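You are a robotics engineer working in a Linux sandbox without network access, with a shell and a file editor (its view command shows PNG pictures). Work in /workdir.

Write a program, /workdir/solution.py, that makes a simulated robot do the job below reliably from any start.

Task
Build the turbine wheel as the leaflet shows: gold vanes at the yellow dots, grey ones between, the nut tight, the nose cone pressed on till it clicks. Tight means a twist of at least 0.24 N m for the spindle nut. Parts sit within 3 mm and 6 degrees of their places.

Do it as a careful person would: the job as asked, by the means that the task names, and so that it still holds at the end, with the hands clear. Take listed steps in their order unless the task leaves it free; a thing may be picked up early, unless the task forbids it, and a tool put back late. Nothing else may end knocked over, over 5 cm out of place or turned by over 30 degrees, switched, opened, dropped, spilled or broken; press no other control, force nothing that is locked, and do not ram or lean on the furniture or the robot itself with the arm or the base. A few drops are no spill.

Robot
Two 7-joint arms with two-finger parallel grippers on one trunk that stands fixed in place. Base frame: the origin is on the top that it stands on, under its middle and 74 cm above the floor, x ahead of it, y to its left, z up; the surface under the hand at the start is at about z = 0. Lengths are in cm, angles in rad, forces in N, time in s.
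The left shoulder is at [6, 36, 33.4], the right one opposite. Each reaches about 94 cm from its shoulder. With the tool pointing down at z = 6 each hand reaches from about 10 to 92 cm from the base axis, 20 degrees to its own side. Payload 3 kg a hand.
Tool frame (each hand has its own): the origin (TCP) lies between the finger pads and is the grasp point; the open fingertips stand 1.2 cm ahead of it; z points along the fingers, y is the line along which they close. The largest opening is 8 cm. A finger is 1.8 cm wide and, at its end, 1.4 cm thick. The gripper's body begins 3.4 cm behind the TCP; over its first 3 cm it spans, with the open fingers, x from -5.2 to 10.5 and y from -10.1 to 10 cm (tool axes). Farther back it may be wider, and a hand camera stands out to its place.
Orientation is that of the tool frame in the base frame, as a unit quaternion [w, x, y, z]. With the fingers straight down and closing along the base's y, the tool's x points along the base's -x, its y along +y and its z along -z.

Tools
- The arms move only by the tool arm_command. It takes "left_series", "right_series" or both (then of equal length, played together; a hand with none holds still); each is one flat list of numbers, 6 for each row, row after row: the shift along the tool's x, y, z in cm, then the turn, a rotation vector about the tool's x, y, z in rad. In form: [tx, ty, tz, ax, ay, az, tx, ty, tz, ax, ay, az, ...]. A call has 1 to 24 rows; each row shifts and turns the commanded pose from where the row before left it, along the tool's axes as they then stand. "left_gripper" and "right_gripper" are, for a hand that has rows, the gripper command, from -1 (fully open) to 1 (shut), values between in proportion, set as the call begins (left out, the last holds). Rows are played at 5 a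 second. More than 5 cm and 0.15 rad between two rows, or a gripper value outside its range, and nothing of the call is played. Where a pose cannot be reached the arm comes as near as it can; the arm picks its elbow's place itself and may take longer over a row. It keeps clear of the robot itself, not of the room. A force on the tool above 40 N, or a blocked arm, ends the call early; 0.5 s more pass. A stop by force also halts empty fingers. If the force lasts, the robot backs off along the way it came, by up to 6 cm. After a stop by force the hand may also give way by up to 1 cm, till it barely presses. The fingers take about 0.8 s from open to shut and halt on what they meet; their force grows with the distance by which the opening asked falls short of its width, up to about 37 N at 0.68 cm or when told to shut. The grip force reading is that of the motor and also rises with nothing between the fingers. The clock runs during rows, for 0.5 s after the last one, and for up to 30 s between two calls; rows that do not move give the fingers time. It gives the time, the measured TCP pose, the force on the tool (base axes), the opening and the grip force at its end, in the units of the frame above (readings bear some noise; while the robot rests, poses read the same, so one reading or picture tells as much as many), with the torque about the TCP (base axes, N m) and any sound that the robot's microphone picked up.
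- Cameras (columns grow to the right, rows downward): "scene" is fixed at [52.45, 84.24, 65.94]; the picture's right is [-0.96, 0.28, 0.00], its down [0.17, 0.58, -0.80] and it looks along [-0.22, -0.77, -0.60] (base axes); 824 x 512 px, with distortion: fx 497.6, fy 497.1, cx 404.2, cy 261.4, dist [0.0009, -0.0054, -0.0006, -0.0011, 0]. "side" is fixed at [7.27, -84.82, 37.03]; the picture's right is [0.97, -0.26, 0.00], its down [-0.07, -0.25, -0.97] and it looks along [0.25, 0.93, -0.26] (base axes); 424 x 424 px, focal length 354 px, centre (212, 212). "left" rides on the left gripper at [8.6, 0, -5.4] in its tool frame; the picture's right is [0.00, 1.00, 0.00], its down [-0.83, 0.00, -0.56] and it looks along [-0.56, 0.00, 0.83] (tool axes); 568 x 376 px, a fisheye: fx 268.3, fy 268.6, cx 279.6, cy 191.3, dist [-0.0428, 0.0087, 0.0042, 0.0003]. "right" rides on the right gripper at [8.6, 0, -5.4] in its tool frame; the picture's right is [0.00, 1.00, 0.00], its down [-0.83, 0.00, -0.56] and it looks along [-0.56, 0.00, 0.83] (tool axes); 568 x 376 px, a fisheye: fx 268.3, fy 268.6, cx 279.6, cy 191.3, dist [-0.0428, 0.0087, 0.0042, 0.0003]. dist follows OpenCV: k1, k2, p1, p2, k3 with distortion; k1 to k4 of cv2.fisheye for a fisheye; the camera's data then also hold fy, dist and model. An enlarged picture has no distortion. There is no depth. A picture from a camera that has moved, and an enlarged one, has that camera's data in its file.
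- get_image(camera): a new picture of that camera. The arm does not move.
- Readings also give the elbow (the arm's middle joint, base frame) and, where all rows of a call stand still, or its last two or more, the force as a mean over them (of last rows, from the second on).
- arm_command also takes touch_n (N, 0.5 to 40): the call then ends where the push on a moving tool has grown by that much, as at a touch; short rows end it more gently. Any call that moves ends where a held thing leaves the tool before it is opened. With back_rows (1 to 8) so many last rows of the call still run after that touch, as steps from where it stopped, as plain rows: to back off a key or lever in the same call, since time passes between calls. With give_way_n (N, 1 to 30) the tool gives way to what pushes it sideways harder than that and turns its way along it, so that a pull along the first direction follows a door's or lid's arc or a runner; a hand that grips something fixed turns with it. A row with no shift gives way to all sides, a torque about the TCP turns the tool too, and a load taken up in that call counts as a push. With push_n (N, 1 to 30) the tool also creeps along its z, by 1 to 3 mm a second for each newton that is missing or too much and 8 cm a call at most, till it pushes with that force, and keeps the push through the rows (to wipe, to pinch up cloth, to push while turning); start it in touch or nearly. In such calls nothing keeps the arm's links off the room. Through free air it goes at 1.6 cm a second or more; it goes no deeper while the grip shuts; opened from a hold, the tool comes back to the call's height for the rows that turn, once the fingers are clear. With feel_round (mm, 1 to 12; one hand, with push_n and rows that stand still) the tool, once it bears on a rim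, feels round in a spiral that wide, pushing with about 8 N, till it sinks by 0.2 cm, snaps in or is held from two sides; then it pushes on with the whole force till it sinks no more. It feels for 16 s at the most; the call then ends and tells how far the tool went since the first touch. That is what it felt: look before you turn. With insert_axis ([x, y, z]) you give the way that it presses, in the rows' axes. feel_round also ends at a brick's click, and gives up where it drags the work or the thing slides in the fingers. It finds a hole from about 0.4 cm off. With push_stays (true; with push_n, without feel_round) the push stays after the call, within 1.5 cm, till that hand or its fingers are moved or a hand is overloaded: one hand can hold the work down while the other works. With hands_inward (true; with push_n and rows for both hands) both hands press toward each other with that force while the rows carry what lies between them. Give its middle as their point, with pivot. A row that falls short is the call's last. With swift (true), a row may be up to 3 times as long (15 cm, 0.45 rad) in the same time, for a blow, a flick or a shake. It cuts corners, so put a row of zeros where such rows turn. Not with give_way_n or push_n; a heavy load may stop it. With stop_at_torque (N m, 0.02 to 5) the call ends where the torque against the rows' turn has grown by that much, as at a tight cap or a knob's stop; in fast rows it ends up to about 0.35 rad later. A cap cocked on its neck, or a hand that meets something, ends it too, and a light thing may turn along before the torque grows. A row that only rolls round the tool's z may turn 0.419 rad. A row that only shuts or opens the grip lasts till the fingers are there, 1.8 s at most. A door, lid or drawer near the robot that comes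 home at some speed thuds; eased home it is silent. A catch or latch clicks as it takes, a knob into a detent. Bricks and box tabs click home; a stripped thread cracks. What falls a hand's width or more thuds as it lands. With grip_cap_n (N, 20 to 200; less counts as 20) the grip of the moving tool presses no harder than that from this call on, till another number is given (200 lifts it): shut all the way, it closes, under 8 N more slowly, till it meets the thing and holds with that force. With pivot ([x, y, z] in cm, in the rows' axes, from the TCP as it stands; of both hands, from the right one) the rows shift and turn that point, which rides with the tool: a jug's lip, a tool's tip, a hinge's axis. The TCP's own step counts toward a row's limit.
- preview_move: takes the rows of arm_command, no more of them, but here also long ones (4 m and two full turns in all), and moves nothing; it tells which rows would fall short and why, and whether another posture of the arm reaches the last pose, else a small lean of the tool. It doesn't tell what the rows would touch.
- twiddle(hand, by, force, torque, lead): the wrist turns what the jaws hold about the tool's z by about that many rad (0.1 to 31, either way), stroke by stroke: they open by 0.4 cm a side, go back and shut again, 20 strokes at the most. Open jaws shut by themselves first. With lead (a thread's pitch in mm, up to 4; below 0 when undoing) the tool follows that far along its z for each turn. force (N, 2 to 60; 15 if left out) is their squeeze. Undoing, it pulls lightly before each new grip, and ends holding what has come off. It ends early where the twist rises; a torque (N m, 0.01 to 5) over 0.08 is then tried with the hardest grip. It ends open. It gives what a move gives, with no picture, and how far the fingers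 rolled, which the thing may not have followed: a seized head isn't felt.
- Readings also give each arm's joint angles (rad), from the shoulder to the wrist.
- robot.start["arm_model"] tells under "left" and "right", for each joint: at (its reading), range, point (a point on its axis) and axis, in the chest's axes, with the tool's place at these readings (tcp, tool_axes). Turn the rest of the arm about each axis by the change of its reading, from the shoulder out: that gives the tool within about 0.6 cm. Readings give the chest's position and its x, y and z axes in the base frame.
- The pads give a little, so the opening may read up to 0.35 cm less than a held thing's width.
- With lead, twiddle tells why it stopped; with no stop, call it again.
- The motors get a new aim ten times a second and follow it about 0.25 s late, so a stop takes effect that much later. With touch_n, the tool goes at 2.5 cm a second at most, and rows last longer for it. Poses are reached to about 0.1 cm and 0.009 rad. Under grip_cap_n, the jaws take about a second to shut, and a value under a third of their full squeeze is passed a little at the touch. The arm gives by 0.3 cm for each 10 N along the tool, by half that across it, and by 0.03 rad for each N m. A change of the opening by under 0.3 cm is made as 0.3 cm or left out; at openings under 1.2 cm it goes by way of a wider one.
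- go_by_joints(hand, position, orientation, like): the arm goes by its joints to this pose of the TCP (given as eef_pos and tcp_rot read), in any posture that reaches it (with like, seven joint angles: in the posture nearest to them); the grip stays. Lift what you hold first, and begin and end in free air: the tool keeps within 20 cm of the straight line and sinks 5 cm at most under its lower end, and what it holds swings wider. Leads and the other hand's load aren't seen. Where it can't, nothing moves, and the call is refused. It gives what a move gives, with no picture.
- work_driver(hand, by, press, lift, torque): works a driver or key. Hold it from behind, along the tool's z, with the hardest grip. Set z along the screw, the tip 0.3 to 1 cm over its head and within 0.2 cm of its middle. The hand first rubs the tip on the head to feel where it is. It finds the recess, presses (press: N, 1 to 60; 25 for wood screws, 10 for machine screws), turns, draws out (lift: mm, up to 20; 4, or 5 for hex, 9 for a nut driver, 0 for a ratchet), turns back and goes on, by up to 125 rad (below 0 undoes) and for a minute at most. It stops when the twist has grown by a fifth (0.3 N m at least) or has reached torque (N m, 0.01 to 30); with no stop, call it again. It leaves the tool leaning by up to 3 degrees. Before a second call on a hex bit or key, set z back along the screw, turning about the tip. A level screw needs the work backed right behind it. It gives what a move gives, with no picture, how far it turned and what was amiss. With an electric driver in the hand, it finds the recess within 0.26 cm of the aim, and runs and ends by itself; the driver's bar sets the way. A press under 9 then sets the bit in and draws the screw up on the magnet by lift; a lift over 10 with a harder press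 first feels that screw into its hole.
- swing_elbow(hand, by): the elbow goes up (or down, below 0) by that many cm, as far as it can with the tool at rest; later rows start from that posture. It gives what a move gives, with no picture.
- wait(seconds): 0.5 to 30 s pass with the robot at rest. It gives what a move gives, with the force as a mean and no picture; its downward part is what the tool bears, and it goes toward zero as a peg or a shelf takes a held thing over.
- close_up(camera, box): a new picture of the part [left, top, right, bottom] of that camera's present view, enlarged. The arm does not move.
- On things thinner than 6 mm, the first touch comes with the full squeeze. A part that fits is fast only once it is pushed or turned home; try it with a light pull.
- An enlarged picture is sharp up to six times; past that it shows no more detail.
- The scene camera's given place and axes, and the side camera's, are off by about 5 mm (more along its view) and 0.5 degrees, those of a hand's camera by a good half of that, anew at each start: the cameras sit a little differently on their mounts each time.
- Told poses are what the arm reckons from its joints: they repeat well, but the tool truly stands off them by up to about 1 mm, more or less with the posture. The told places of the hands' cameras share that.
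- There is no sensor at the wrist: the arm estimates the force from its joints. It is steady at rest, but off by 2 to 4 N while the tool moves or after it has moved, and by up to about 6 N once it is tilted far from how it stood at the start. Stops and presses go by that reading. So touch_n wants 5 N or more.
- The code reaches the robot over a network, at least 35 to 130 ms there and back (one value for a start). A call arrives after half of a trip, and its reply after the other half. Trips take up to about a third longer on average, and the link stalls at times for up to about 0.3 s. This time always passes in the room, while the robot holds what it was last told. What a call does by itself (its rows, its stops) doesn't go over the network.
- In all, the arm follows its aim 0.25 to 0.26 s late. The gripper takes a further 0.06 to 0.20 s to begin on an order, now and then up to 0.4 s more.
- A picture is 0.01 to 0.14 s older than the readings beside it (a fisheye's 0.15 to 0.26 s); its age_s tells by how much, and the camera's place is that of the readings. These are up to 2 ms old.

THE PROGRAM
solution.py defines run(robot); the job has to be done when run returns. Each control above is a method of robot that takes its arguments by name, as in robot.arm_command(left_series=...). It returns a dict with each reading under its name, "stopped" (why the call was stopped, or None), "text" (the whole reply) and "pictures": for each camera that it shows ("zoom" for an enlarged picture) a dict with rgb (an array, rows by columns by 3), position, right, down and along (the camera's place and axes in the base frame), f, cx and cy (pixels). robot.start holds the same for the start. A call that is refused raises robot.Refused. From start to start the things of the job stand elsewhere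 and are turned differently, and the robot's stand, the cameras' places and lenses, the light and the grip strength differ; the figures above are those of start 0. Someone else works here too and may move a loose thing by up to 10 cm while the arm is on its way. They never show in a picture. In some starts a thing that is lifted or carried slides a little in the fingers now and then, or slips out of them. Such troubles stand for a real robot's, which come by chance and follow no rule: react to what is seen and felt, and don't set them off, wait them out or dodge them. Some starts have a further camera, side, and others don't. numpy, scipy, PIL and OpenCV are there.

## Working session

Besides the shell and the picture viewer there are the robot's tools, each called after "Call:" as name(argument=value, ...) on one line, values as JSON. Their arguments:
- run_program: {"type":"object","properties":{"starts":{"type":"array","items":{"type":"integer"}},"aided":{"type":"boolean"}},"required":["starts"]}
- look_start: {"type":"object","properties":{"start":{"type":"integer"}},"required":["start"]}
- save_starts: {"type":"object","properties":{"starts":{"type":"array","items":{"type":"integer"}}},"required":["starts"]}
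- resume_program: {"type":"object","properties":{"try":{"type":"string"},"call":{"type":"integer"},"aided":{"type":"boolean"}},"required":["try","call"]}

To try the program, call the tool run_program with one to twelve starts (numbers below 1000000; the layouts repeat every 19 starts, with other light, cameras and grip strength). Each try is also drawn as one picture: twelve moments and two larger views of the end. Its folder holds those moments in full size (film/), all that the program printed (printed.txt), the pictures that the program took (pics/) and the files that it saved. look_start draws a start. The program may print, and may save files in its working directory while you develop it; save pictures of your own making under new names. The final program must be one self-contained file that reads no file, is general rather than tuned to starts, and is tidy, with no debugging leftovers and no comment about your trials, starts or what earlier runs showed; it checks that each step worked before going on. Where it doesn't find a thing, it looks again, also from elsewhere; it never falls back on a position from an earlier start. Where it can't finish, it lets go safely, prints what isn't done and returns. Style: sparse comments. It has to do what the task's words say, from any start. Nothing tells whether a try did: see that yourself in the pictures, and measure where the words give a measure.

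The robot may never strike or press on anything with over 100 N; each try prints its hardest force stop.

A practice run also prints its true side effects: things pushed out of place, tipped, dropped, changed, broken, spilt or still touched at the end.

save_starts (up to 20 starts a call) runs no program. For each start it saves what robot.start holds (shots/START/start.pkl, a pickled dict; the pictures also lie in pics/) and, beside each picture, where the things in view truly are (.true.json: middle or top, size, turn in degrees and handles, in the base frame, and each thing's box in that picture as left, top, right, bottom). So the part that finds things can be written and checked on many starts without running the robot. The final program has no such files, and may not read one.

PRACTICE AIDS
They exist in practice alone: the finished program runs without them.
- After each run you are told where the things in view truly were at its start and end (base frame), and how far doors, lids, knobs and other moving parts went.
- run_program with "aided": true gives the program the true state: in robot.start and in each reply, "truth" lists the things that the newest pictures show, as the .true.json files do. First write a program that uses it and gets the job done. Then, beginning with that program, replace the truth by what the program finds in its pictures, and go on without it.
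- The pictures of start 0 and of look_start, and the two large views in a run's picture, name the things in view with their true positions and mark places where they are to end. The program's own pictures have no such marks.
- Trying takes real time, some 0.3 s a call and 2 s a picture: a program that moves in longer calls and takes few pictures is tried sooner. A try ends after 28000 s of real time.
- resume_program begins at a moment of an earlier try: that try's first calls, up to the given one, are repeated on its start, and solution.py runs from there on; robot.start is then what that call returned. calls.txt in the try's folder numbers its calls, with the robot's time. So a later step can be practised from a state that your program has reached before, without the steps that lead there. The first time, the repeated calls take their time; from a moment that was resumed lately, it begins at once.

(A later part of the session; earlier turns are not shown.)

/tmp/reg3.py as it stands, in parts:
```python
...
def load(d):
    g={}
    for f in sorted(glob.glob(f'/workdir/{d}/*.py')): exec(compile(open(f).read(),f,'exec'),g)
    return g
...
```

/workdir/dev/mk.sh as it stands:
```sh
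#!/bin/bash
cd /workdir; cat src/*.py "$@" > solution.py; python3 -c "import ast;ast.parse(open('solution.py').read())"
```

```bash
cd /workdir; dev/mk.sh; wc -l solution.py; grep -n "open(\|pickle\|truth\|print(" solution.py; awk 'length>120' solution.py | wc -l; cp solution.py dev/clean_v9.py
```

```text
1722 solution.py
1688:                print(f'Trying again: {setback}.')
1719:        print('The turbine wheel is built.')
1721:        print(f'Not finished: {reason}. Not done:', ', '.join(kind.name for kind in job.unfinished()))
0
```

Call:
run_program(starts=[133,134,137,139,140,141,144,146,147,148,150,151])

```text
start 133: the program ran to its end; ended at 1052 s after 686 calls; force stops 0; side effects: none; picture: runs/057_start133/film.png
truly, at the start (base frame, cm): brass sleeve middle [45.7, 44.4, 0.8], turned -49.0 degrees; turbine disc middle [47.7, 18.6, 2.1], turned 90.0 degrees; gold turbine vane middle [23.7, 4.4, 1.1], turned 67.0 degrees; grey turbine vane middle [24.1, 18.2, 1.1], turned 117.0 degrees; gold turbine vane middle [30.2, 15.6, 1.1], turned 81.0 degrees; grey turbine vane middle [36.1, 14.3, 1.1], turned 101.0 degrees; gold turbine vane middle [35.0, 28.6, 1.1], turned 54.0 degrees; grey turbine vane middle [11.5, 15.5, 1.1], turned 126.0 degrees; gold turbine vane middle [18.1, -10.5, 1.1], turned -117.0 degrees; grey turbine vane middle [25.9, -5.8, 1.1], turned -109.0 degrees; gold turbine vane middle [47.4, -5.1, 1.1], turned -127.0 degrees; grey turbine vane middle [33.4, -13.5, 1.1], turned -56.0 degrees; gold turbine vane middle [30.4, -24.6, 1.1], turned -128.0 degrees; grey turbine vane middle [37.2, -29.1, 1.1], turned -86.0 degrees; cover plate middle [47.4, -20.4, 1.0], turned -8.0 degrees; thick washer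 middle [13.0, -18.9, 0.5], turned -145.0 degrees
truly, at the end (base frame, cm): brass sleeve middle [37.5, 0.0, 4.8], turned -110.0 degrees; turbine disc middle [37.5, 0.0, 7.6], turned 89.0 degrees; gold turbine vane middle [43.3, -3.5, 6.9], turned -31.0 degrees; grey turbine vane middle [30.7, 0.1, 6.9], turned 179.0 degrees; gold turbine vane middle [31.6, 3.5, 6.9], turned 149.0 degrees; grey turbine vane middle [41.0, 5.8, 6.9], turned 59.0 degrees; gold turbine vane middle [43.5, 3.3, 6.9], turned 29.0 degrees; grey turbine vane middle [34.2, 6.0, 6.9], turned 119.0 degrees; gold turbine vane middle [37.6, 6.8, 6.9], turned 89.0 degrees; grey turbine vane middle [33.9, -5.9, 6.9], turned -121.0 degrees; gold turbine vane middle [37.3, -6.8, 6.9], turned -91.0 degrees; grey turbine vane middle [44.3, -0.2, 6.9], turned -1.0 degrees; gold turbine vane middle [31.5, -3.3, 6.9], turned -151.0 degrees; grey turbine vane middle [40.8, -6.0, 6.9], turned -61.0 degrees; cover plate middle [37.5, -0.1, 9.0], turned 20.0 degrees; thick washer middle [37.5, 0.0, 10.4], turned -117.0 degrees
Trying again: the grey vane needs another grip.
The turbine wheel is built.

start 134: the program ran to its end; ended at 982 s after 623 calls; force stops 0; side effects: none; picture: runs/057_start134/film.png
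truly, at the start (base frame, cm): brass sleeve middle [22.4, 7.9, 0.8], turned -9.0 degrees; turbine disc middle [48.9, 16.4, 2.1], turned -81.0 degrees; gold turbine vane middle [19.3, 15.8, 1.1], turned 61.0 degrees; grey turbine vane middle [28.6, 10.3, 1.1], turned 121.0 degrees; gold turbine vane middle [31.1, 27.0, 1.1], turned 98.0 degrees; grey turbine vane middle [37.6, 14.5, 1.1], turned -31.0 degrees; gold turbine vane middle [37.1, 26.6, 1.1], turned -82.0 degrees; grey turbine vane middle [20.3, 28.1, 1.1], turned 124.0 degrees; gold turbine vane middle [31.9, -12.7, 1.1], turned -104.0 degrees; grey turbine vane middle [21.3, -3.5, 1.1], turned -119.0 degrees; gold turbine vane middle [37.2, -12.5, 1.1], turned -77.0 degrees; grey turbine vane middle [22.4, -13.2, 1.1], turned -84.0 degrees; gold turbine vane middle [14.4, -13.7, 1.1], turned -94.0 degrees; grey turbine vane middle [39.5, -21.4, 1.1], turned -97.0 degrees; cover plate middle [49.2, -16.5, 1.0], turned 10.0 degrees; thick washer middle [17.8, -21.4, 0.5], turned -20.0 degrees
truly, at the end (base frame, cm): brass sleeve middle [37.5, 0.0, 4.8], turned -39.0 degrees; turbine disc middle [37.5, 0.0, 7.6], turned -150.0 degrees; gold turbine vane middle [31.6, 3.5, 6.9], turned 150.0 degrees; grey turbine vane middle [34.1, 6.0, 6.9], turned 120.0 degrees; gold turbine vane middle [43.4, 3.4, 6.9], turned 29.0 degrees; grey turbine vane middle [41.0, 5.9, 6.9], turned 59.0 degrees; gold turbine vane middle [43.4, -3.4, 6.9], turned -30.0 degrees; grey turbine vane middle [34.1, -5.9, 6.9], turned -120.0 degrees; gold turbine vane middle [37.6, 6.8, 6.9], turned 89.0 degrees; grey turbine vane middle [30.6, 0.1, 6.9], turned 180.0 degrees; gold turbine vane middle [37.4, -6.8, 6.9], turned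 -91.0 degrees; grey turbine vane middle [40.9, -5.9, 6.9], turned -60.0 degrees; gold turbine vane middle [31.6, -3.4, 6.9], turned -150.0 degrees; grey turbine vane middle [44.3, 0.0, 6.9], turned 0.0 degrees; cover plate middle [37.6, 0.0, 9.0], turned -21.0 degrees; thick washer middle [37.6, 0.0, 10.4], turned 4.0 degrees
Trying again: the grey vane is not where it was.
The turbine wheel is built.

start 137: the program ran to its end; ended at 1171 s after 732 calls; force stops 0; side effects: none; picture: runs/057_start137/film.png
truly, at the start (base frame, cm): brass sleeve middle [23.8, 55.5, 0.8], turned 79.0 degrees; turbine disc middle [49.6, 39.5, 2.1], turned 0.0 degrees; gold turbine vane middle [28.6, 18.7, 1.1], turned 111.0 degrees; grey turbine vane middle [18.8, 20.2, 1.1], turned -160.0 degrees; gold turbine vane middle [30.6, 35.9, 1.1], turned 108.0 degrees; grey turbine vane middle [47.0, 27.2, 1.1], turned 104.0 degrees; gold turbine vane middle [39.3, 25.6, 1.1], turned -66.0 degrees; grey turbine vane middle [38.7, 41.2, 1.1], turned 122.0 degrees; gold turbine vane middle [23.9, 1.9, 1.1], turned -76.0 degrees; grey turbine vane middle [19.1, -5.6, 1.1], turned -82.0 degrees; gold turbine vane middle [34.5, -6.8, 1.1], turned -15.0 degrees; grey turbine vane middle [31.9, -14.3, 1.1], turned -89.0 degrees; gold turbine vane middle [12.5, -9.8, 1.1], turned -115.0 degrees; grey turbine vane middle [23.8, -16.5, 1.1], turned -92.0 degrees; cover plate middle [49.1, 5.3, 1.0], turned -167.0 degrees; thick washer middle [46.2, -14.1, 0.5], turned -11.0 degrees
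truly, at the end (base frame, cm): brass sleeve middle [37.5, 10.0, 4.8], turned -161.0 degrees; turbine disc middle [37.5, 10.0, 7.6], turned -30.0 degrees; gold turbine vane middle [31.5, 6.5, 6.9], turned -150.0 degrees; grey turbine vane middle [40.9, 4.1, 6.9], turned -60.0 degrees; gold turbine vane middle [37.5, 16.8, 6.9], turned 90.0 degrees; grey turbine vane middle [44.3, 9.9, 6.9], turned 0.0 degrees; gold turbine vane middle [43.4, 6.5, 6.9], turned -30.0 degrees; grey turbine vane middle [34.1, 15.9, 6.9], turned 120.0 degrees; gold turbine vane middle [43.4, 13.4, 6.9], turned 30.0 degrees; grey turbine vane middle [41.0, 15.9, 6.9], turned 60.0 degrees; gold turbine vane middle [37.5, 3.2, 6.9], turned -90.0 degrees; grey turbine vane middle [34.1, 4.1, 6.9], turned -120.0 degrees; gold turbine vane middle [31.6, 13.4, 6.9], turned 150.0 degrees; grey turbine vane middle [30.7, 10.0, 6.9], turned 180.0 degrees; cover plate middle [37.5, 10.0, 9.0], turned 13.0 degrees; thick washer middle [37.5, 10.0, 10.4], turned -12.0 degrees
The turbine wheel is built.

start 139: the program ran to its end; ended at 1063 s after 699 calls; force stops 0; side effects: none; picture: runs/057_start139/film.png
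truly, at the start (base frame, cm): brass sleeve middle [23.8, 32.8, 0.8], turned 42.0 degrees; turbine disc middle [54.4, 37.5, 2.1], turned -133.0 degrees; gold turbine vane middle [20.8, 13.2, 1.1], turned 65.0 degrees; grey turbine vane middle [26.1, 9.3, 1.1], turned 93.0 degrees; gold turbine vane middle [31.7, 19.3, 1.1], turned 119.0 degrees; grey turbine vane middle [34.0, 10.7, 1.1], turned 94.0 degrees; gold turbine vane middle [36.7, 27.2, 1.1], turned 76.0 degrees; grey turbine vane middle [13.7, 19.6, 1.1], turned 111.0 degrees; gold turbine vane middle [19.6, -12.4, 1.1], turned -65.0 degrees; grey turbine vane middle [26.4, -8.7, 1.1], turned -65.0 degrees; gold turbine vane middle [35.2, -14.0, 1.1], turned 41.0 degrees; grey turbine vane middle [44.3, -13.8, 1.1], turned -71.0 degrees; gold turbine vane middle [21.3, -23.7, 1.1], turned 28.0 degrees; grey turbine vane middle [31.6, -22.4, 1.1], turned -55.0 degrees; cover plate middle [55.0, -29.3, 1.0], turned -150.0 degrees; thick washer middle [21.1, -34.5, 0.5], turned 47.0 degrees
truly, at the end (base frame, cm): brass sleeve middle [37.5, 0.0, 4.8], turned -19.0 degrees; turbine disc middle [37.5, 0.0, 7.6], turned -91.0 degrees; gold turbine vane middle [37.3, -6.9, 6.9], turned -91.0 degrees; grey turbine vane middle [41.1, 5.8, 6.9], turned 58.0 degrees; gold turbine vane middle [31.5, -3.3, 6.9], turned -151.0 degrees; grey turbine vane middle [30.7, 0.1, 6.9], turned 179.0 degrees; gold turbine vane middle [31.7, 3.5, 6.9], turned 149.0 degrees; grey turbine vane middle [33.9, -5.9, 6.9], turned -121.0 degrees; gold turbine vane middle [43.3, -3.5, 6.9], turned -31.0 degrees; grey turbine vane middle [44.3, -0.2, 6.9], turned -1.0 degrees; gold turbine vane middle [43.5, 3.3, 6.9], turned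 29.0 degrees; grey turbine vane middle [40.8, -6.0, 6.9], turned -61.0 degrees; gold turbine vane middle [37.6, 6.8, 6.9], turned 89.0 degrees; grey turbine vane middle [34.2, 6.0, 6.9], turned 119.0 degrees; cover plate middle [37.5, -0.1, 9.0], turned -122.0 degrees; thick washer middle [37.5, 0.0, 10.4], turned -22.0 degrees
The turbine wheel is built.

start 140: the program ran to its end; ended at 1337 s after 850 calls; force stops 0; side effects: none; picture: runs/057_start140/film.png
truly, at the start (base frame, cm): brass sleeve middle [8.5, 11.2, 0.8], turned 64.0 degrees; turbine disc middle [46.8, 32.9, 2.1], turned 13.0 degrees; gold turbine vane middle [11.6, 18.8, 1.1], turned 96.0 degrees; grey turbine vane middle [16.1, 12.7, 1.1], turned 89.0 degrees; gold turbine vane middle [19.6, 26.8, 1.1], turned 74.0 degrees; grey turbine vane middle [23.7, 12.9, 1.1], turned 60.0 degrees; gold turbine vane middle [30.8, 24.0, 1.1], turned 74.0 degrees; grey turbine vane middle [3.4, 22.9, 1.1], turned 132.0 degrees; gold turbine vane middle [21.9, -11.0, 1.1], turned -76.0 degrees; grey turbine vane middle [10.6, -15.1, 1.1], turned -73.0 degrees; gold turbine vane middle [39.5, -16.4, 1.1], turned -71.0 degrees; grey turbine vane middle [21.1, -24.9, 1.1], turned -89.0 degrees; gold turbine vane middle [4.3, -13.0, 1.1], turned -71.0 degrees; grey turbine vane middle [32.1, -13.6, 1.1], turned -55.0 degrees; cover plate middle [12.1, -1.2, 1.0], turned 170.0 degrees; thick washer middle [23.6, -42.2, 0.5], turned 122.0 degrees
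truly, at the end (base frame, cm): brass sleeve middle [27.5, 0.0, 4.8], turned 3.0 degrees; turbine disc middle [27.5, 0.0, 7.6], turned 30.0 degrees; gold turbine vane middle [21.6, 3.5, 6.9], turned 150.0 degrees; grey turbine vane middle [31.0, 6.0, 6.9], turned 60.0 degrees; gold turbine vane middle [27.5, 6.8, 6.9], turned 90.0 degrees; grey turbine vane middle [34.4, 0.0, 6.9], turned 0.0 degrees; gold turbine vane middle [33.5, 3.4, 6.9], turned 30.0 degrees; grey turbine vane middle [24.1, 5.9, 6.9], turned 120.0 degrees; gold turbine vane middle [33.4, -3.4, 6.9], turned -30.0 degrees; grey turbine vane middle [20.6, 0.0, 6.9], turned -180.0 degrees; gold turbine vane middle [21.6, -3.4, 6.9], turned -150.0 degrees; grey turbine vane middle [24.1, -5.9, 6.9], turned -120.0 degrees; gold turbine vane middle [27.5, -6.8, 6.9], turned -90.0 degrees; grey turbine vane middle [30.9, -5.9, 6.9], turned -60.0 degrees; cover plate middle [27.5, 0.1, 9.0], turned 169.0 degrees; thick washer middle [27.5, 0.1, 10.4], turned -30.0 degrees
Trying again: the grey vane was missed by the fingers.
The turbine wheel is built.

start 141: the program ran to its end; ended at 1213 s after 753 calls; force stops 0; side effects: none; picture: runs/057_start141/film.png
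truly, at the start (base frame, cm): brass sleeve middle [11.0, 22.7, 0.8], turned -62.0 degrees; turbine disc middle [45.3, 30.7, 2.1], turned -123.0 degrees; gold turbine vane middle [14.0, 2.1, 1.1], turned -35.0 degrees; grey turbine vane middle [39.1, 6.7, 1.1], turned 69.0 degrees; gold turbine vane middle [13.3, 10.2, 1.1], turned 72.0 degrees; grey turbine vane middle [21.0, 12.2, 1.1], turned 55.0 degrees; gold turbine vane middle [46.8, 16.6, 1.1], turned -9.0 degrees; grey turbine vane middle [25.8, 19.8, 1.1], turned 99.0 degrees; gold turbine vane middle [26.0, -20.2, 1.1], turned -72.0 degrees; grey turbine vane middle [18.9, -14.8, 1.1], turned -66.0 degrees; gold turbine vane middle [40.5, -14.5, 1.1], turned -77.0 degrees; grey turbine vane middle [25.7, -28.2, 1.1], turned -114.0 degrees; gold turbine vane middle [33.3, -18.5, 1.1], turned -133.0 degrees; grey turbine vane middle [31.6, -27.0, 1.1], turned -85.0 degrees; cover plate middle [42.0, -30.1, 1.0], turned -14.0 degrees; thick washer middle [24.1, -48.6, 0.5], turned 120.0 degrees
truly, at the end (base frame, cm): turbine disc middle [32.5, -5.0, 7.6], turned -151.0 degrees; gold turbine vane middle [32.7, 1.8, 6.9], turned 89.0 degrees; grey turbine vane middle [36.1, 0.8, 6.9], turned 58.0 degrees; gold turbine vane middle [38.5, -1.8, 6.9], turned 28.0 degrees; grey turbine vane middle [29.2, 1.0, 6.9], turned 119.0 degrees; gold turbine vane middle [32.3, -11.8, 6.9], turned -91.0 degrees; grey turbine vane middle [25.7, -4.9, 6.9], turned 179.0 degrees; gold turbine vane middle [26.7, -1.5, 6.9], turned 149.0 degrees; grey turbine vane middle [39.3, -5.2, 6.9], turned -1.0 degrees; gold turbine vane middle [38.3, -8.6, 6.9], turned -31.0 degrees; grey turbine vane middle [28.9, -10.9,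 6.9], turned -121.0 degrees; gold turbine vane middle [26.5, -8.3, 6.9], turned -151.0 degrees; grey turbine vane middle [35.8, -11.0, 6.9], turned -61.0 degrees; cover plate middle [32.5, -5.0, 9.0], turned -16.0 degrees; thick washer middle [32.5, -5.0, 10.4], turned -92.0 degrees; spindle nut middle [32.5, -5.0, 11.6], turned -30.0 degrees
Trying again: the gold vane was missed by the fingers.
The turbine wheel is built.

start 144: the program ran to its end; ended at 1745 s after 1045 calls; force stops 0; side effects: none; picture: runs/057_start144/film.png
truly, at the start (base frame, cm): brass sleeve middle [13.5, 60.5, 0.8], turned -127.0 degrees; turbine disc middle [51.0, 57.0, 2.1], turned -130.0 degrees; gold turbine vane middle [18.5, 40.7, 1.1], turned 110.0 degrees; grey turbine vane middle [38.9, 33.9, 1.1], turned 117.0 degrees; gold turbine vane middle [25.1, 52.6, 1.1], turned -126.0 degrees; grey turbine vane middle [22.8, 29.6, 1.1], turned 75.0 degrees; gold turbine vane middle [41.3, 42.5, 1.1], turned 104.0 degrees; grey turbine vane middle [10.3, 46.6, 1.1], turned 130.0 degrees; gold turbine vane middle [26.7, 15.1, 1.1], turned -115.0 degrees; grey turbine vane middle [21.4, 6.6, 1.1], turned -86.0 degrees; gold turbine vane middle [42.8, 9.9, 1.1], turned -70.0 degrees; grey turbine vane middle [27.5, -3.3, 1.1], turned -101.0 degrees; gold turbine vane middle [16.2, -1.5, 1.1], turned -129.0 degrees; grey turbine vane middle [34.6, 4.1, 1.1], turned -109.0 degrees; cover plate middle [48.0, -6.4, 1.0], turned 36.0 degrees; thick washer middle [9.1, -6.5, 0.5], turned 86.0 degrees
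truly, at the end (base frame, cm): brass sleeve middle [32.5, 25.0, 4.8], turned 86.0 degrees; turbine disc middle [32.5, 25.0, 7.6], turned 29.0 degrees; gold turbine vane middle [38.3, 21.5, 6.9], turned -31.0 degrees; grey turbine vane middle [25.7, 25.1, 6.9], turned 179.0 degrees; gold turbine vane middle [32.6, 31.8, 6.9], turned 89.0 degrees; grey turbine vane middle [29.0, 19.2, 6.9], turned -121.0 degrees; gold turbine vane middle [26.7, 28.5, 6.9], turned 149.0 degrees; grey turbine vane middle [29.2, 31.0, 6.9], turned 119.0 degrees; gold turbine vane middle [32.4, 18.2, 6.9], turned -91.0 degrees; grey turbine vane middle [39.3, 24.9, 6.9], turned -1.0 degrees; gold turbine vane middle [38.5, 28.3, 6.9], turned 29.0 degrees; grey turbine vane middle [36.0, 30.8, 6.9], turned 59.0 degrees; gold turbine vane middle [26.5, 21.7, 6.9], turned -151.0 degrees; grey turbine vane middle [35.8, 19.0, 6.9], turned -61.0 degrees; cover plate middle [32.5, 25.0, 9.0], turned 64.0 degrees; thick washer middle [32.6, 25.0, 10.4], turned 113.0 degrees
Trying again: the grey vane slipped out of the fingers.
Trying again: the grey vane needs another grip.
Trying again: the right arm cannot go on from this posture.
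Trying again: the disc slipped out of the fingers.
Trying again: the gold vane slipped out of the fingers.
Trying again: the grey vane needs another grip.
Trying again: the grey vane slipped out of the fingers.
The turbine wheel is built.

start 146: the program ran to its end; ended at 1217 s after 779 calls; force stops 0; side effects: none; picture: runs/057_start146/film.png
truly, at the start (base frame, cm): brass sleeve middle [39.7, 12.7, 0.8], turned -29.0 degrees; turbine disc middle [52.7, 37.5, 2.1], turned 115.0 degrees; gold turbine vane middle [10.9, 17.9, 1.1], turned 115.0 degrees; grey turbine vane middle [24.9, 15.9, 1.1], turned 112.0 degrees; gold turbine vane middle [25.0, 27.5, 1.1], turned 76.0 degrees; grey turbine vane middle [36.6, 23.3, 1.1], turned 80.0 degrees; gold turbine vane middle [31.9, 31.5, 1.1], turned 111.0 degrees; grey turbine vane middle [19.8, 34.6, 1.1], turned 92.0 degrees; gold turbine vane middle [15.0, -3.9, 1.1], turned -179.0 degrees; grey turbine vane middle [22.3, -11.0, 1.1], turned -55.0 degrees; gold turbine vane middle [39.3, -7.6, 1.1], turned -127.0 degrees; grey turbine vane middle [24.8, -24.7, 1.1], turned -87.0 degrees; gold turbine vane middle [14.5, -15.8, 1.1], turned 179.0 degrees; grey turbine vane middle [30.9, -19.3, 1.1], turned -112.0 degrees; cover plate middle [44.7, -32.6, 1.0], turned -98.0 degrees; thick washer middle [21.7, 2.4, 0.5], turned 38.0 degrees
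truly, at the end (base frame, cm): brass sleeve middle [32.5, 5.0, 4.8], turned -89.0 degrees; turbine disc middle [32.5, 5.0, 7.6], turned 89.0 degrees; gold turbine vane middle [26.6, 1.7, 6.9], turned -151.0 degrees; grey turbine vane middle [25.7, 5.1, 6.9], turned 179.0 degrees; gold turbine vane middle [26.7, 8.5, 6.9], turned 149.0 degrees; grey turbine vane middle [36.1, 10.9, 6.9], turned 59.0 degrees; gold turbine vane middle [32.4, -1.8, 6.9], turned -91.0 degrees; grey turbine vane middle [29.2, 11.0, 6.9], turned 119.0 degrees; gold turbine vane middle [38.5, 8.3, 6.9], turned 29.0 degrees; grey turbine vane middle [39.3, 4.8, 6.9], turned -1.0 degrees; gold turbine vane middle [38.4, 1.4, 6.9], turned -31.0 degrees; grey turbine vane middle [29.0, -0.8, 6.9], turned -121.0 degrees; gold turbine vane middle [32.7, 11.8, 6.9], turned 89.0 degrees; grey turbine vane middle [35.8, -1.0, 6.9], turned -61.0 degrees; cover plate middle [32.5, 5.0, 9.0], turned -39.0 degrees; thick washer middle [32.4, 5.0, 10.4], turned 31.0 degrees
Trying again: the washer was missed by the fingers.
The turbine wheel is built.

start 147: the program ran to its end; ended at 1194 s after 766 calls; force stops 0; side effects: none; picture: runs/057_start147/film.png
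truly, at the start (base frame, cm): brass sleeve middle [14.9, 13.6, 0.8], turned -95.0 degrees; turbine disc middle [49.1, 8.8, 2.1], turned 168.0 degrees; gold turbine vane middle [19.0, -2.8, 1.1], turned -167.0 degrees; grey turbine vane middle [28.2, -3.6, 1.1], turned 75.0 degrees; gold turbine vane middle [31.8, 16.6, 1.1], turned 96.0 degrees; grey turbine vane middle [29.5, 5.2, 1.1], turned 106.0 degrees; gold turbine vane middle [35.7, 8.3, 1.1], turned -86.0 degrees; grey turbine vane middle [19.2, 6.9, 1.1], turned 4.0 degrees; gold turbine vane middle [26.3, -14.5, 1.1], turned -101.0 degrees; grey turbine vane middle [19.2, -18.6, 1.1], turned -62.0 degrees; gold turbine vane middle [36.4, -25.7, 1.1], turned 130.0 degrees; grey turbine vane middle [20.2, -30.7, 1.1], turned -96.0 degrees; gold turbine vane middle [24.7, -40.7, 1.1], turned -118.0 degrees; grey turbine vane middle [29.8, -28.4, 1.1], turned -107.0 degrees; cover plate middle [48.6, -23.5, 1.0], turned 147.0 degrees; thick washer middle [14.4, -46.1, 0.5], turned 33.0 degrees
truly, at the end (base frame, cm): brass sleeve middle [37.5, -10.0, 4.8], turned -153.0 degrees; turbine disc middle [37.5, -10.0, 7.6], turned 150.0 degrees; gold turbine vane middle [31.6, -13.4, 6.9], turned -150.0 degrees; grey turbine vane middle [40.9, -4.1, 6.9], turned 60.0 degrees; gold turbine vane middle [31.6, -6.6, 6.9], turned 150.0 degrees; grey turbine vane middle [41.0, -15.9, 6.9], turned -60.0 degrees; gold turbine vane middle [37.5, -3.2, 6.9], turned 90.0 degrees; grey turbine vane middle [44.4, -10.0, 6.9], turned 0.0 degrees; gold turbine vane middle [43.4, -6.6, 6.9], turned 30.0 degrees; grey turbine vane middle [30.7, -10.0, 6.9], turned -180.0 degrees; gold turbine vane middle [43.5, -13.4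, 6.9], turned -30.0 degrees; grey turbine vane middle [34.1, -16.0, 6.9], turned -120.0 degrees; gold turbine vane middle [37.5, -16.8, 6.9], turned -90.0 degrees; grey turbine vane middle [34.1, -4.1, 6.9], turned 120.0 degrees; cover plate middle [37.5, -10.1, 9.0], turned 143.0 degrees; thick washer middle [37.5, -10.0, 10.4], turned 68.0 degrees
Trying again: the gold vane slipped out of the fingers.
Trying again: the gold vane slipped out of the fingers.
Trying again: the grey vane needs another grip.
The turbine wheel is built.

start 148: the program ran to its end; ended at 1720 s after 1067 calls; force stops 0; side effects: none; picture: runs/057_start148/film.png
truly, at the start (base frame, cm): brass sleeve middle [8.5, 59.3, 0.8], turned -27.0 degrees; turbine disc middle [43.7, 51.2, 2.1], turned 6.0 degrees; gold turbine vane middle [19.3, 34.8, 1.1], turned 104.0 degrees; grey turbine vane middle [26.8, 38.8, 1.1], turned 101.0 degrees; gold turbine vane middle [27.6, 49.5, 1.1], turned 86.0 degrees; grey turbine vane middle [34.7, 36.7, 1.1], turned 106.0 degrees; gold turbine vane middle [33.0, 48.4, 1.1], turned 114.0 degrees; grey turbine vane middle [11.5, 46.0, 1.1], turned 100.0 degrees; gold turbine vane middle [18.5, 16.6, 1.1], turned -81.0 degrees; grey turbine vane middle [10.1, 14.2, 1.1], turned -60.0 degrees; gold turbine vane middle [26.7, 6.9, 1.1], turned -58.0 degrees; grey turbine vane middle [15.5, 4.2, 1.1], turned -90.0 degrees; gold turbine vane middle [7.5, 5.2, 1.1], turned -76.0 degrees; grey turbine vane middle [25.0, -3.2, 1.1], turned -117.0 degrees; cover plate middle [43.0, 5.3, 1.0], turned 154.0 degrees; thick washer middle [39.6, -13.6, 0.5], turned -160.0 degrees
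truly, at the end (base frame, cm): brass sleeve middle [32.5, 25.1, 4.8], turned 158.0 degrees; turbine disc middle [32.5, 25.0, 7.6], turned -31.0 degrees; gold turbine vane middle [26.5, 21.7, 6.9], turned -151.0 degrees; grey turbine vane middle [28.9, 19.2, 6.9], turned -121.0 degrees; gold turbine vane middle [26.6, 28.6, 6.9], turned 148.0 degrees; grey turbine vane middle [39.3, 24.9, 6.9], turned -1.0 degrees; gold turbine vane middle [38.5, 28.3, 6.9], turned 29.0 degrees; grey turbine vane middle [29.2, 31.0, 6.9], turned 118.0 degrees; gold turbine vane middle [32.3, 18.2, 6.9], turned -91.0 degrees; grey turbine vane middle [36.0, 30.8, 6.9], turned 58.0 degrees; gold turbine vane middle [38.3, 21.5, 6.9], turned -31.0 degrees; grey turbine vane middle [25.6, 25.2, 6.9], turned 179.0 degrees; gold turbine vane middle [32.6, 31.8, 6.9], turned 88.0 degrees; grey turbine vane middle [35.7, 19.0, 6.9], turned -61.0 degrees; cover plate middle [32.5, 24.9, 9.0], turned -174.0 degrees; thick washer middle [32.5, 25.0, 10.4], turned -133.0 degrees
Trying again: the sleeve was missed by the fingers.
Trying again: stopped (right hand): the held thing left the tool; the commanded pose is now the measured one.
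Trying again: the sleeve slipped out of the fingers.
Trying again: stopped (right hand): the held thing left the tool; the commanded pose is now the measured one.
Trying again: the gold vane slipped out of the fingers.
Trying again: the grey vane slipped out of the fingers.
Trying again: the grey vane slipped out of the fingers.
Trying again: stopped (right hand): the held thing left the tool; the commanded pose is now the measured one.
Trying again: the grey vane slipped out of the fingers.
Trying again: the grey vane is not in its seat.
Trying again: the grey vane slipped out of the fingers.
Trying again: the cover plate slipped out of the fingers.
The turbine wheel is built.

start 150: the program ran to its end; ended at 1191 s after 762 calls; force stops 0; side effects: none; picture: runs/057_start150/film.png
truly, at the start (base frame, cm): brass sleeve middle [11.1, 24.4, 0.8], turned 64.0 degrees; turbine disc middle [48.4, 22.9, 2.1], turned 65.0 degrees; gold turbine vane middle [23.7, 11.2, 1.1], turned 148.0 degrees; grey turbine vane middle [32.3, 16.0, 1.1], turned 83.0 degrees; gold turbine vane middle [31.4, 25.2, 1.1], turned -172.0 degrees; grey turbine vane middle [44.1, 10.2, 1.1], turned 116.0 degrees; gold turbine vane middle [37.4, 25.5, 1.1], turned 88.0 degrees; grey turbine vane middle [18.4, 24.2, 1.1], turned 95.0 degrees; gold turbine vane middle [20.3, -13.8, 1.1], turned -95.0 degrees; grey turbine vane middle [28.5, -7.6, 1.1], turned -52.0 degrees; gold turbine vane middle [33.7, -16.7, 1.1], turned -55.0 degrees; grey turbine vane middle [30.3, -25.8, 1.1], turned -62.0 degrees; gold turbine vane middle [16.0, -23.7, 1.1], turned -125.0 degrees; grey turbine vane middle [39.5, -27.9, 1.1], turned -116.0 degrees; cover plate middle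 [48.8, -11.0, 1.0], turned -22.0 degrees; thick washer middle [12.4, -15.2, 0.5], turned 51.0 degrees
truly, at the end (base frame, cm): turbine disc middle [37.5, 0.0, 7.6], turned -33.0 degrees; gold turbine vane middle [43.3, -3.7, 6.9], turned -33.0 degrees; grey turbine vane middle [30.7, 0.3, 6.9], turned 177.0 degrees; gold turbine vane middle [31.8, 3.7, 6.9], turned 147.0 degrees; grey turbine vane middle [41.2, 5.7, 6.9], turned 57.0 degrees; gold turbine vane middle [43.6, 3.1, 6.9], turned 27.0 degrees; grey turbine vane middle [34.4, 6.1, 6.9], turned 117.0 degrees; gold turbine vane middle [37.1, -6.8, 6.9], turned -93.0 degrees; grey turbine vane middle [44.3, -0.4, 6.9], turned -3.0 degrees; gold turbine vane middle [37.9, 6.8, 6.9], turned 87.0 degrees; grey turbine vane middle [40.6, -6.1, 6.9], turned -63.0 degrees; gold turbine vane middle [31.4, -3.1, 6.9], turned -153.0 degrees; grey turbine vane middle [33.8, -5.7, 6.9], turned -123.0 degrees; cover plate middle [37.5, 0.0, 9.0], turned -25.0 degrees; thick washer middle [37.5, 0.1, 10.4], turned 79.0 degrees; spindle nut middle [37.5, 0.0, 11.6], turned -128.0 degrees
Trying again: the sleeve is out of reach.
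Trying again: the gold vane slipped out of the fingers.
Trying again: the gold vane needs another grip.
Trying again: stopped (left hand): the held thing left the tool; the commanded pose is now the measured one.
Trying again: the gold vane slipped out of the fingers.
The turbine wheel is built.

start 151: the program ran to its end; ended at 1267 s after 825 calls; force stops 0; side effects: none; picture: runs/057_start151/film.png
truly, at the start (base frame, cm): brass sleeve middle [16.8, 7.2, 0.8], turned 163.0 degrees; turbine disc middle [53.2, 30.2, 2.1], turned 32.0 degrees; gold turbine vane middle [26.8, 6.6, 1.1], turned 54.0 degrees; grey turbine vane middle [31.0, 14.7, 1.1], turned -51.0 degrees; gold turbine vane middle [18.3, 21.1, 1.1], turned 75.0 degrees; grey turbine vane middle [45.2, 8.6, 1.1], turned 97.0 degrees; gold turbine vane middle [49.1, 16.1, 1.1], turned 67.0 degrees; grey turbine vane middle [38.0, 15.8, 1.1], turned 68.0 degrees; gold turbine vane middle [25.8, -6.8, 1.1], turned -79.0 degrees; grey turbine vane middle [29.3, -14.6, 1.1], turned -93.0 degrees; gold turbine vane middle [49.3, -7.9, 1.1], turned -107.0 degrees; grey turbine vane middle [17.6, -22.1, 1.1], turned -109.0 degrees; gold turbine vane middle [31.6, -22.2, 1.1], turned -67.0 degrees; grey turbine vane middle [45.3, -16.3, 1.1], turned -105.0 degrees; cover plate middle [57.1, -30.9, 1.0], turned 12.0 degrees; thick washer middle [26.3, -37.6, 0.5], turned 22.0 degrees
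truly, at the end (base frame, cm): brass sleeve middle [37.5, 0.0, 4.8], turned 127.0 degrees; turbine disc middle [37.5, 0.0, 7.6], turned -92.0 degrees; gold turbine vane middle [37.3, -6.8, 6.9], turned -92.0 degrees; grey turbine vane middle [33.9, -5.8, 6.9], turned -121.0 degrees; gold turbine vane middle [31.5, -3.2, 6.9], turned -151.0 degrees; grey turbine vane middle [41.0, 5.8, 6.9], turned 58.0 degrees; gold turbine vane middle [37.7, 6.8, 6.9], turned 88.0 degrees; grey turbine vane middle [44.3, -0.2, 6.9], turned -2.0 degrees; gold turbine vane middle [31.7, 3.6, 6.9], turned 149.0 degrees; grey turbine vane middle [40.7, -6.0, 6.9], turned -62.0 degrees; gold turbine vane middle [43.5, 3.3, 6.9], turned 29.0 degrees; grey turbine vane middle [34.2, 6.1, 6.9], turned 119.0 degrees; gold turbine vane middle [43.3, -3.6, 6.9], turned -32.0 degrees; grey turbine vane middle [30.7, 0.2, 6.9], turned 179.0 degrees; cover plate middle [37.5, 0.0, 9.0], turned 37.0 degrees; thick washer middle [37.5, 0.0, 10.4], turned -9.0 degrees
Trying again: stopped (left hand): the held thing left the tool; the commanded pose is now the measured one.
Trying again: the gold vane slipped out of the fingers.
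Trying again: stopped (right hand): the held thing left the tool; the commanded pose is now the measured one.
Trying again: the sleeve slipped out of the fingers.
Trying again: the sleeve is not in its seat.
Trying again: the cover plate slipped out of the fingers.
Trying again: the washer was missed by the fingers.
The turbine wheel is built.
```

```bash
cd /workdir; cat dev/ends.py; python3 dev/ends.py 057
```

```text
import glob,sys,cv2,numpy as np,re
ims=[]
for d in sorted(glob.glob(f'/workdir/runs/{sys.argv[1]}_*'),key=lambda d:int(d.split('start')[1])):
    f=sorted(glob.glob(d+'/pics/*_zoom.png'),key=lambda f:int(f.split('/')[-1].split('_')[0]))[-1]
    im=cv2.resize(cv2.imread(f),(340,340),interpolation=cv2.INTER_AREA); cv2.putText(im,d.split('start')[1],(5,25),0,0.8,(0,255,255),2); ims.append(im)
ims+=[ims[0]*0]*(-len(ims)%4)
cv2.imwrite('/tmp/m.png',np.vstack([np.hstack(ims[i:i+4]) for i in range(0,len(ims),4)]))
```

View /tmp/m.png

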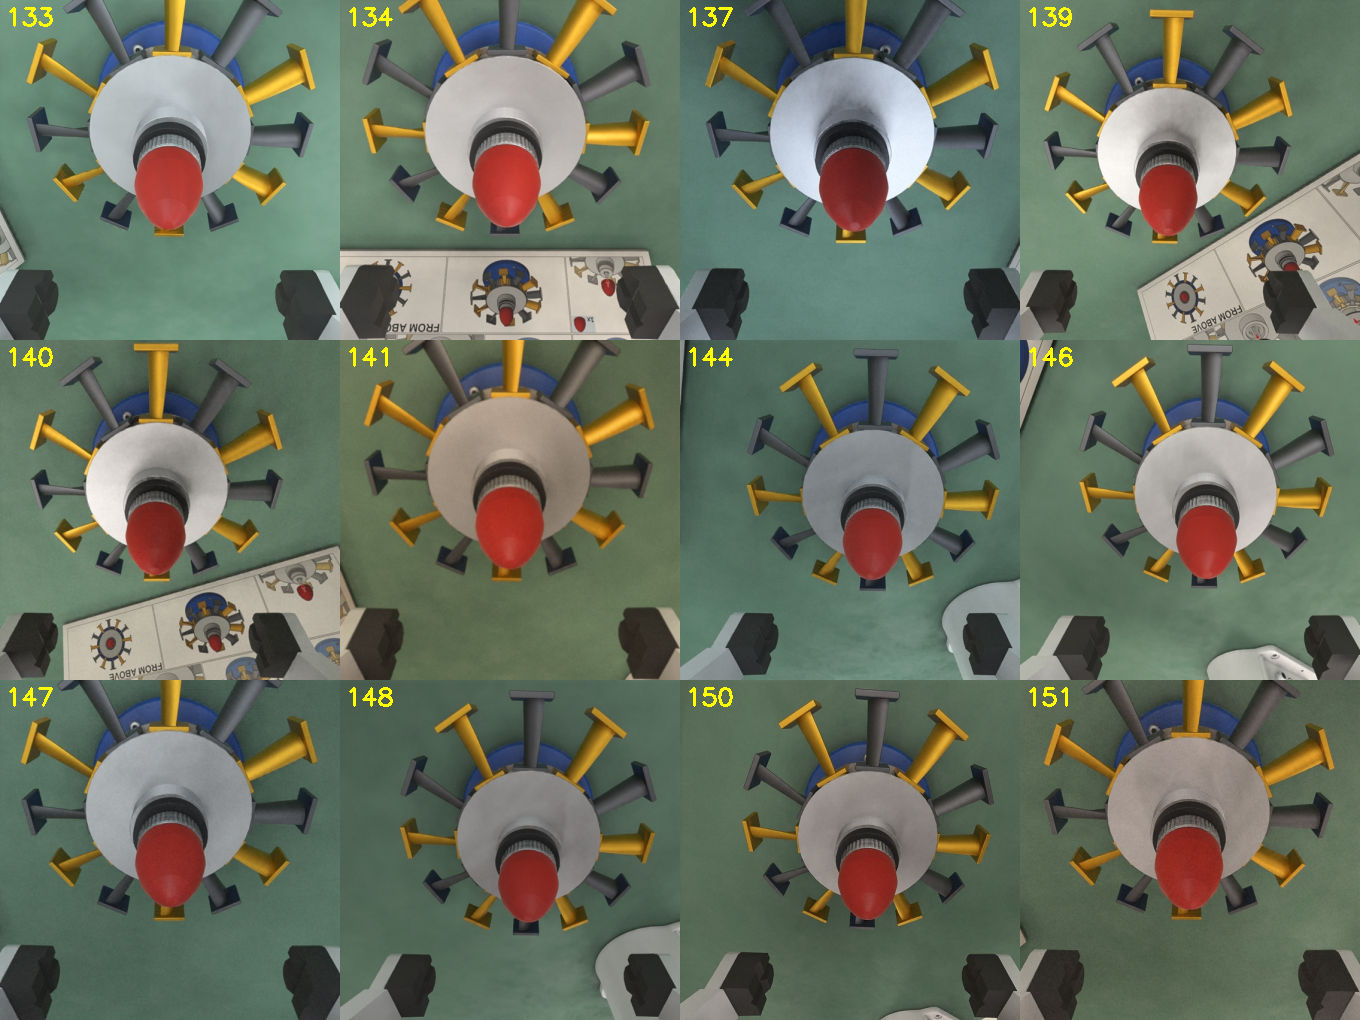

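```bash
cd /workdir; ls runs/057_start150 runs/057_start150/film; ls shots/17/pics; python3 -c "
import json
d=json.load(open('shots/17/pics/000_scene.true.json'))
print({k:v for k,v in d.items() if k!='things'})
for t in d['things']: print({k:v for k,v in t.items() if k not in('box',)})
" | cut -c1-260; grep -l "truly" -r runs/057_start150 | head
```

```text
runs/057_start150:
calls.txt
film
film.png
pics
printed.txt
solution.py

runs/057_start150/film:
00_0s.png
01_36s.png
02_89s.png
03_132s.png
04_190s.png
05_269s.png
06_418s.png
07_583s.png
08_718s.png
09_841s.png
10_1068s.png
11_1191s.png
000_left.json
000_left.png
000_left.true.json
000_right.json
000_right.png
000_right.true.json
000_scene.json
000_scene.png
000_scene.true.json
000_side.json
000_side.png
000_side.true.json
{'time_s': 0.0}
{'name': 'brass sleeve', 'centre': [11.1, 24.4, 0.8], 'size': [3.8, 3.8, 1.6], 'yaw': 64.0, 'tilt': 0, 'foot_top_z': [0.0, 1.6]}
{'name': 'turbine disc', 'centre': [48.5, 22.9, 2.1], 'size': [11.2, 11.2, 4.1], 'yaw': 65.0, 'tilt': 0, 'foot_top_z': [0.0, 4.1]}
{'name': 'gold turbine vane', 'centre': [23.7, 11.2, 1.1], 'size': [5.5, 2.6, 2.2], 'yaw': 148.0, 'tilt': 0, 'foot_top_z': [0.0, 2.2]}
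{'name': 'grey turbine vane', 'centre': [32.3, 16.0, 1.1], 'size': [5.5, 2.6, 2.2], 'yaw': 83.0, 'tilt': 0, 'foot_top_z': [0.0, 2.2]}
{'name': 'gold turbine vane', 'centre': [31.4, 25.2, 1.1], 'size': [5.5, 2.6, 2.2], 'yaw': -172.0, 'tilt': 0, 'foot_top_z': [0.0, 2.2]}
{'name': 'grey turbine vane', 'centre': [44.1, 10.2, 1.1], 'size': [5.5, 2.6, 2.2], 'yaw': 116.0, 'tilt': 0, 'foot_top_z': [0.0, 2.2]}
{'name': 'gold turbine vane', 'centre': [37.4, 25.5, 1.1], 'size': [5.5, 2.6, 2.2], 'yaw': 88.0, 'tilt': 0, 'foot_top_z': [0.0, 2.2]}
{'name': 'grey turbine vane', 'centre': [18.4, 24.2, 1.1], 'size': [5.5, 2.6, 2.2], 'yaw': 95.0, 'tilt': 0, 'foot_top_z': [0.0, 2.2]}
{'name': 'gold turbine vane', 'centre': [20.3, -13.8, 1.1], 'size': [5.5, 2.6, 2.2], 'yaw': -95.0, 'tilt': 0, 'foot_top_z': [0.0, 2.2]}
{'name': 'grey turbine vane', 'centre': [28.5, -7.6, 1.1], 'size': [5.5, 2.6, 2.2], 'yaw': -52.0, 'tilt': 0, 'foot_top_z': [0.0, 2.2]}
{'name': 'gold turbine vane', 'centre': [33.7, -16.7, 1.1], 'size': [5.5, 2.6, 2.2], 'yaw': -55.0, 'tilt': 0, 'foot_top_z': [0.0, 2.2]}
{'name': 'grey turbine vane', 'centre': [30.3, -25.8, 1.1], 'size': [5.5, 2.6, 2.2], 'yaw': -62.0, 'tilt': 0, 'foot_top_z': [0.0, 2.2]}
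{'name': 'gold turbine vane', 'centre': [16.0, -23.7, 1.1], 'size': [5.5, 2.6, 2.2], 'yaw': -125.0, 'tilt': 0, 'foot_top_z': [0.0, 2.2]}
{'name': 'grey turbine vane', 'centre': [39.5, -28.0, 1.1], 'size': [5.5, 2.6, 2.2], 'yaw': -116.0, 'tilt': 0, 'foot_top_z': [0.0, 2.2]}
{'name': 'cover plate', 'centre': [48.8, -11.0, 1.0], 'size': [10.8, 10.8, 1.9], 'yaw': -22.0, 'tilt': 0, 'foot_top_z': [0.0, 1.9]}
{'name': 'thick washer', 'centre': [12.4, -15.2, 0.5], 'size': [4.4, 4.4, 0.9], 'yaw': 51.0, 'tilt': 0, 'foot_top_z': [0.0, 0.9]}
```

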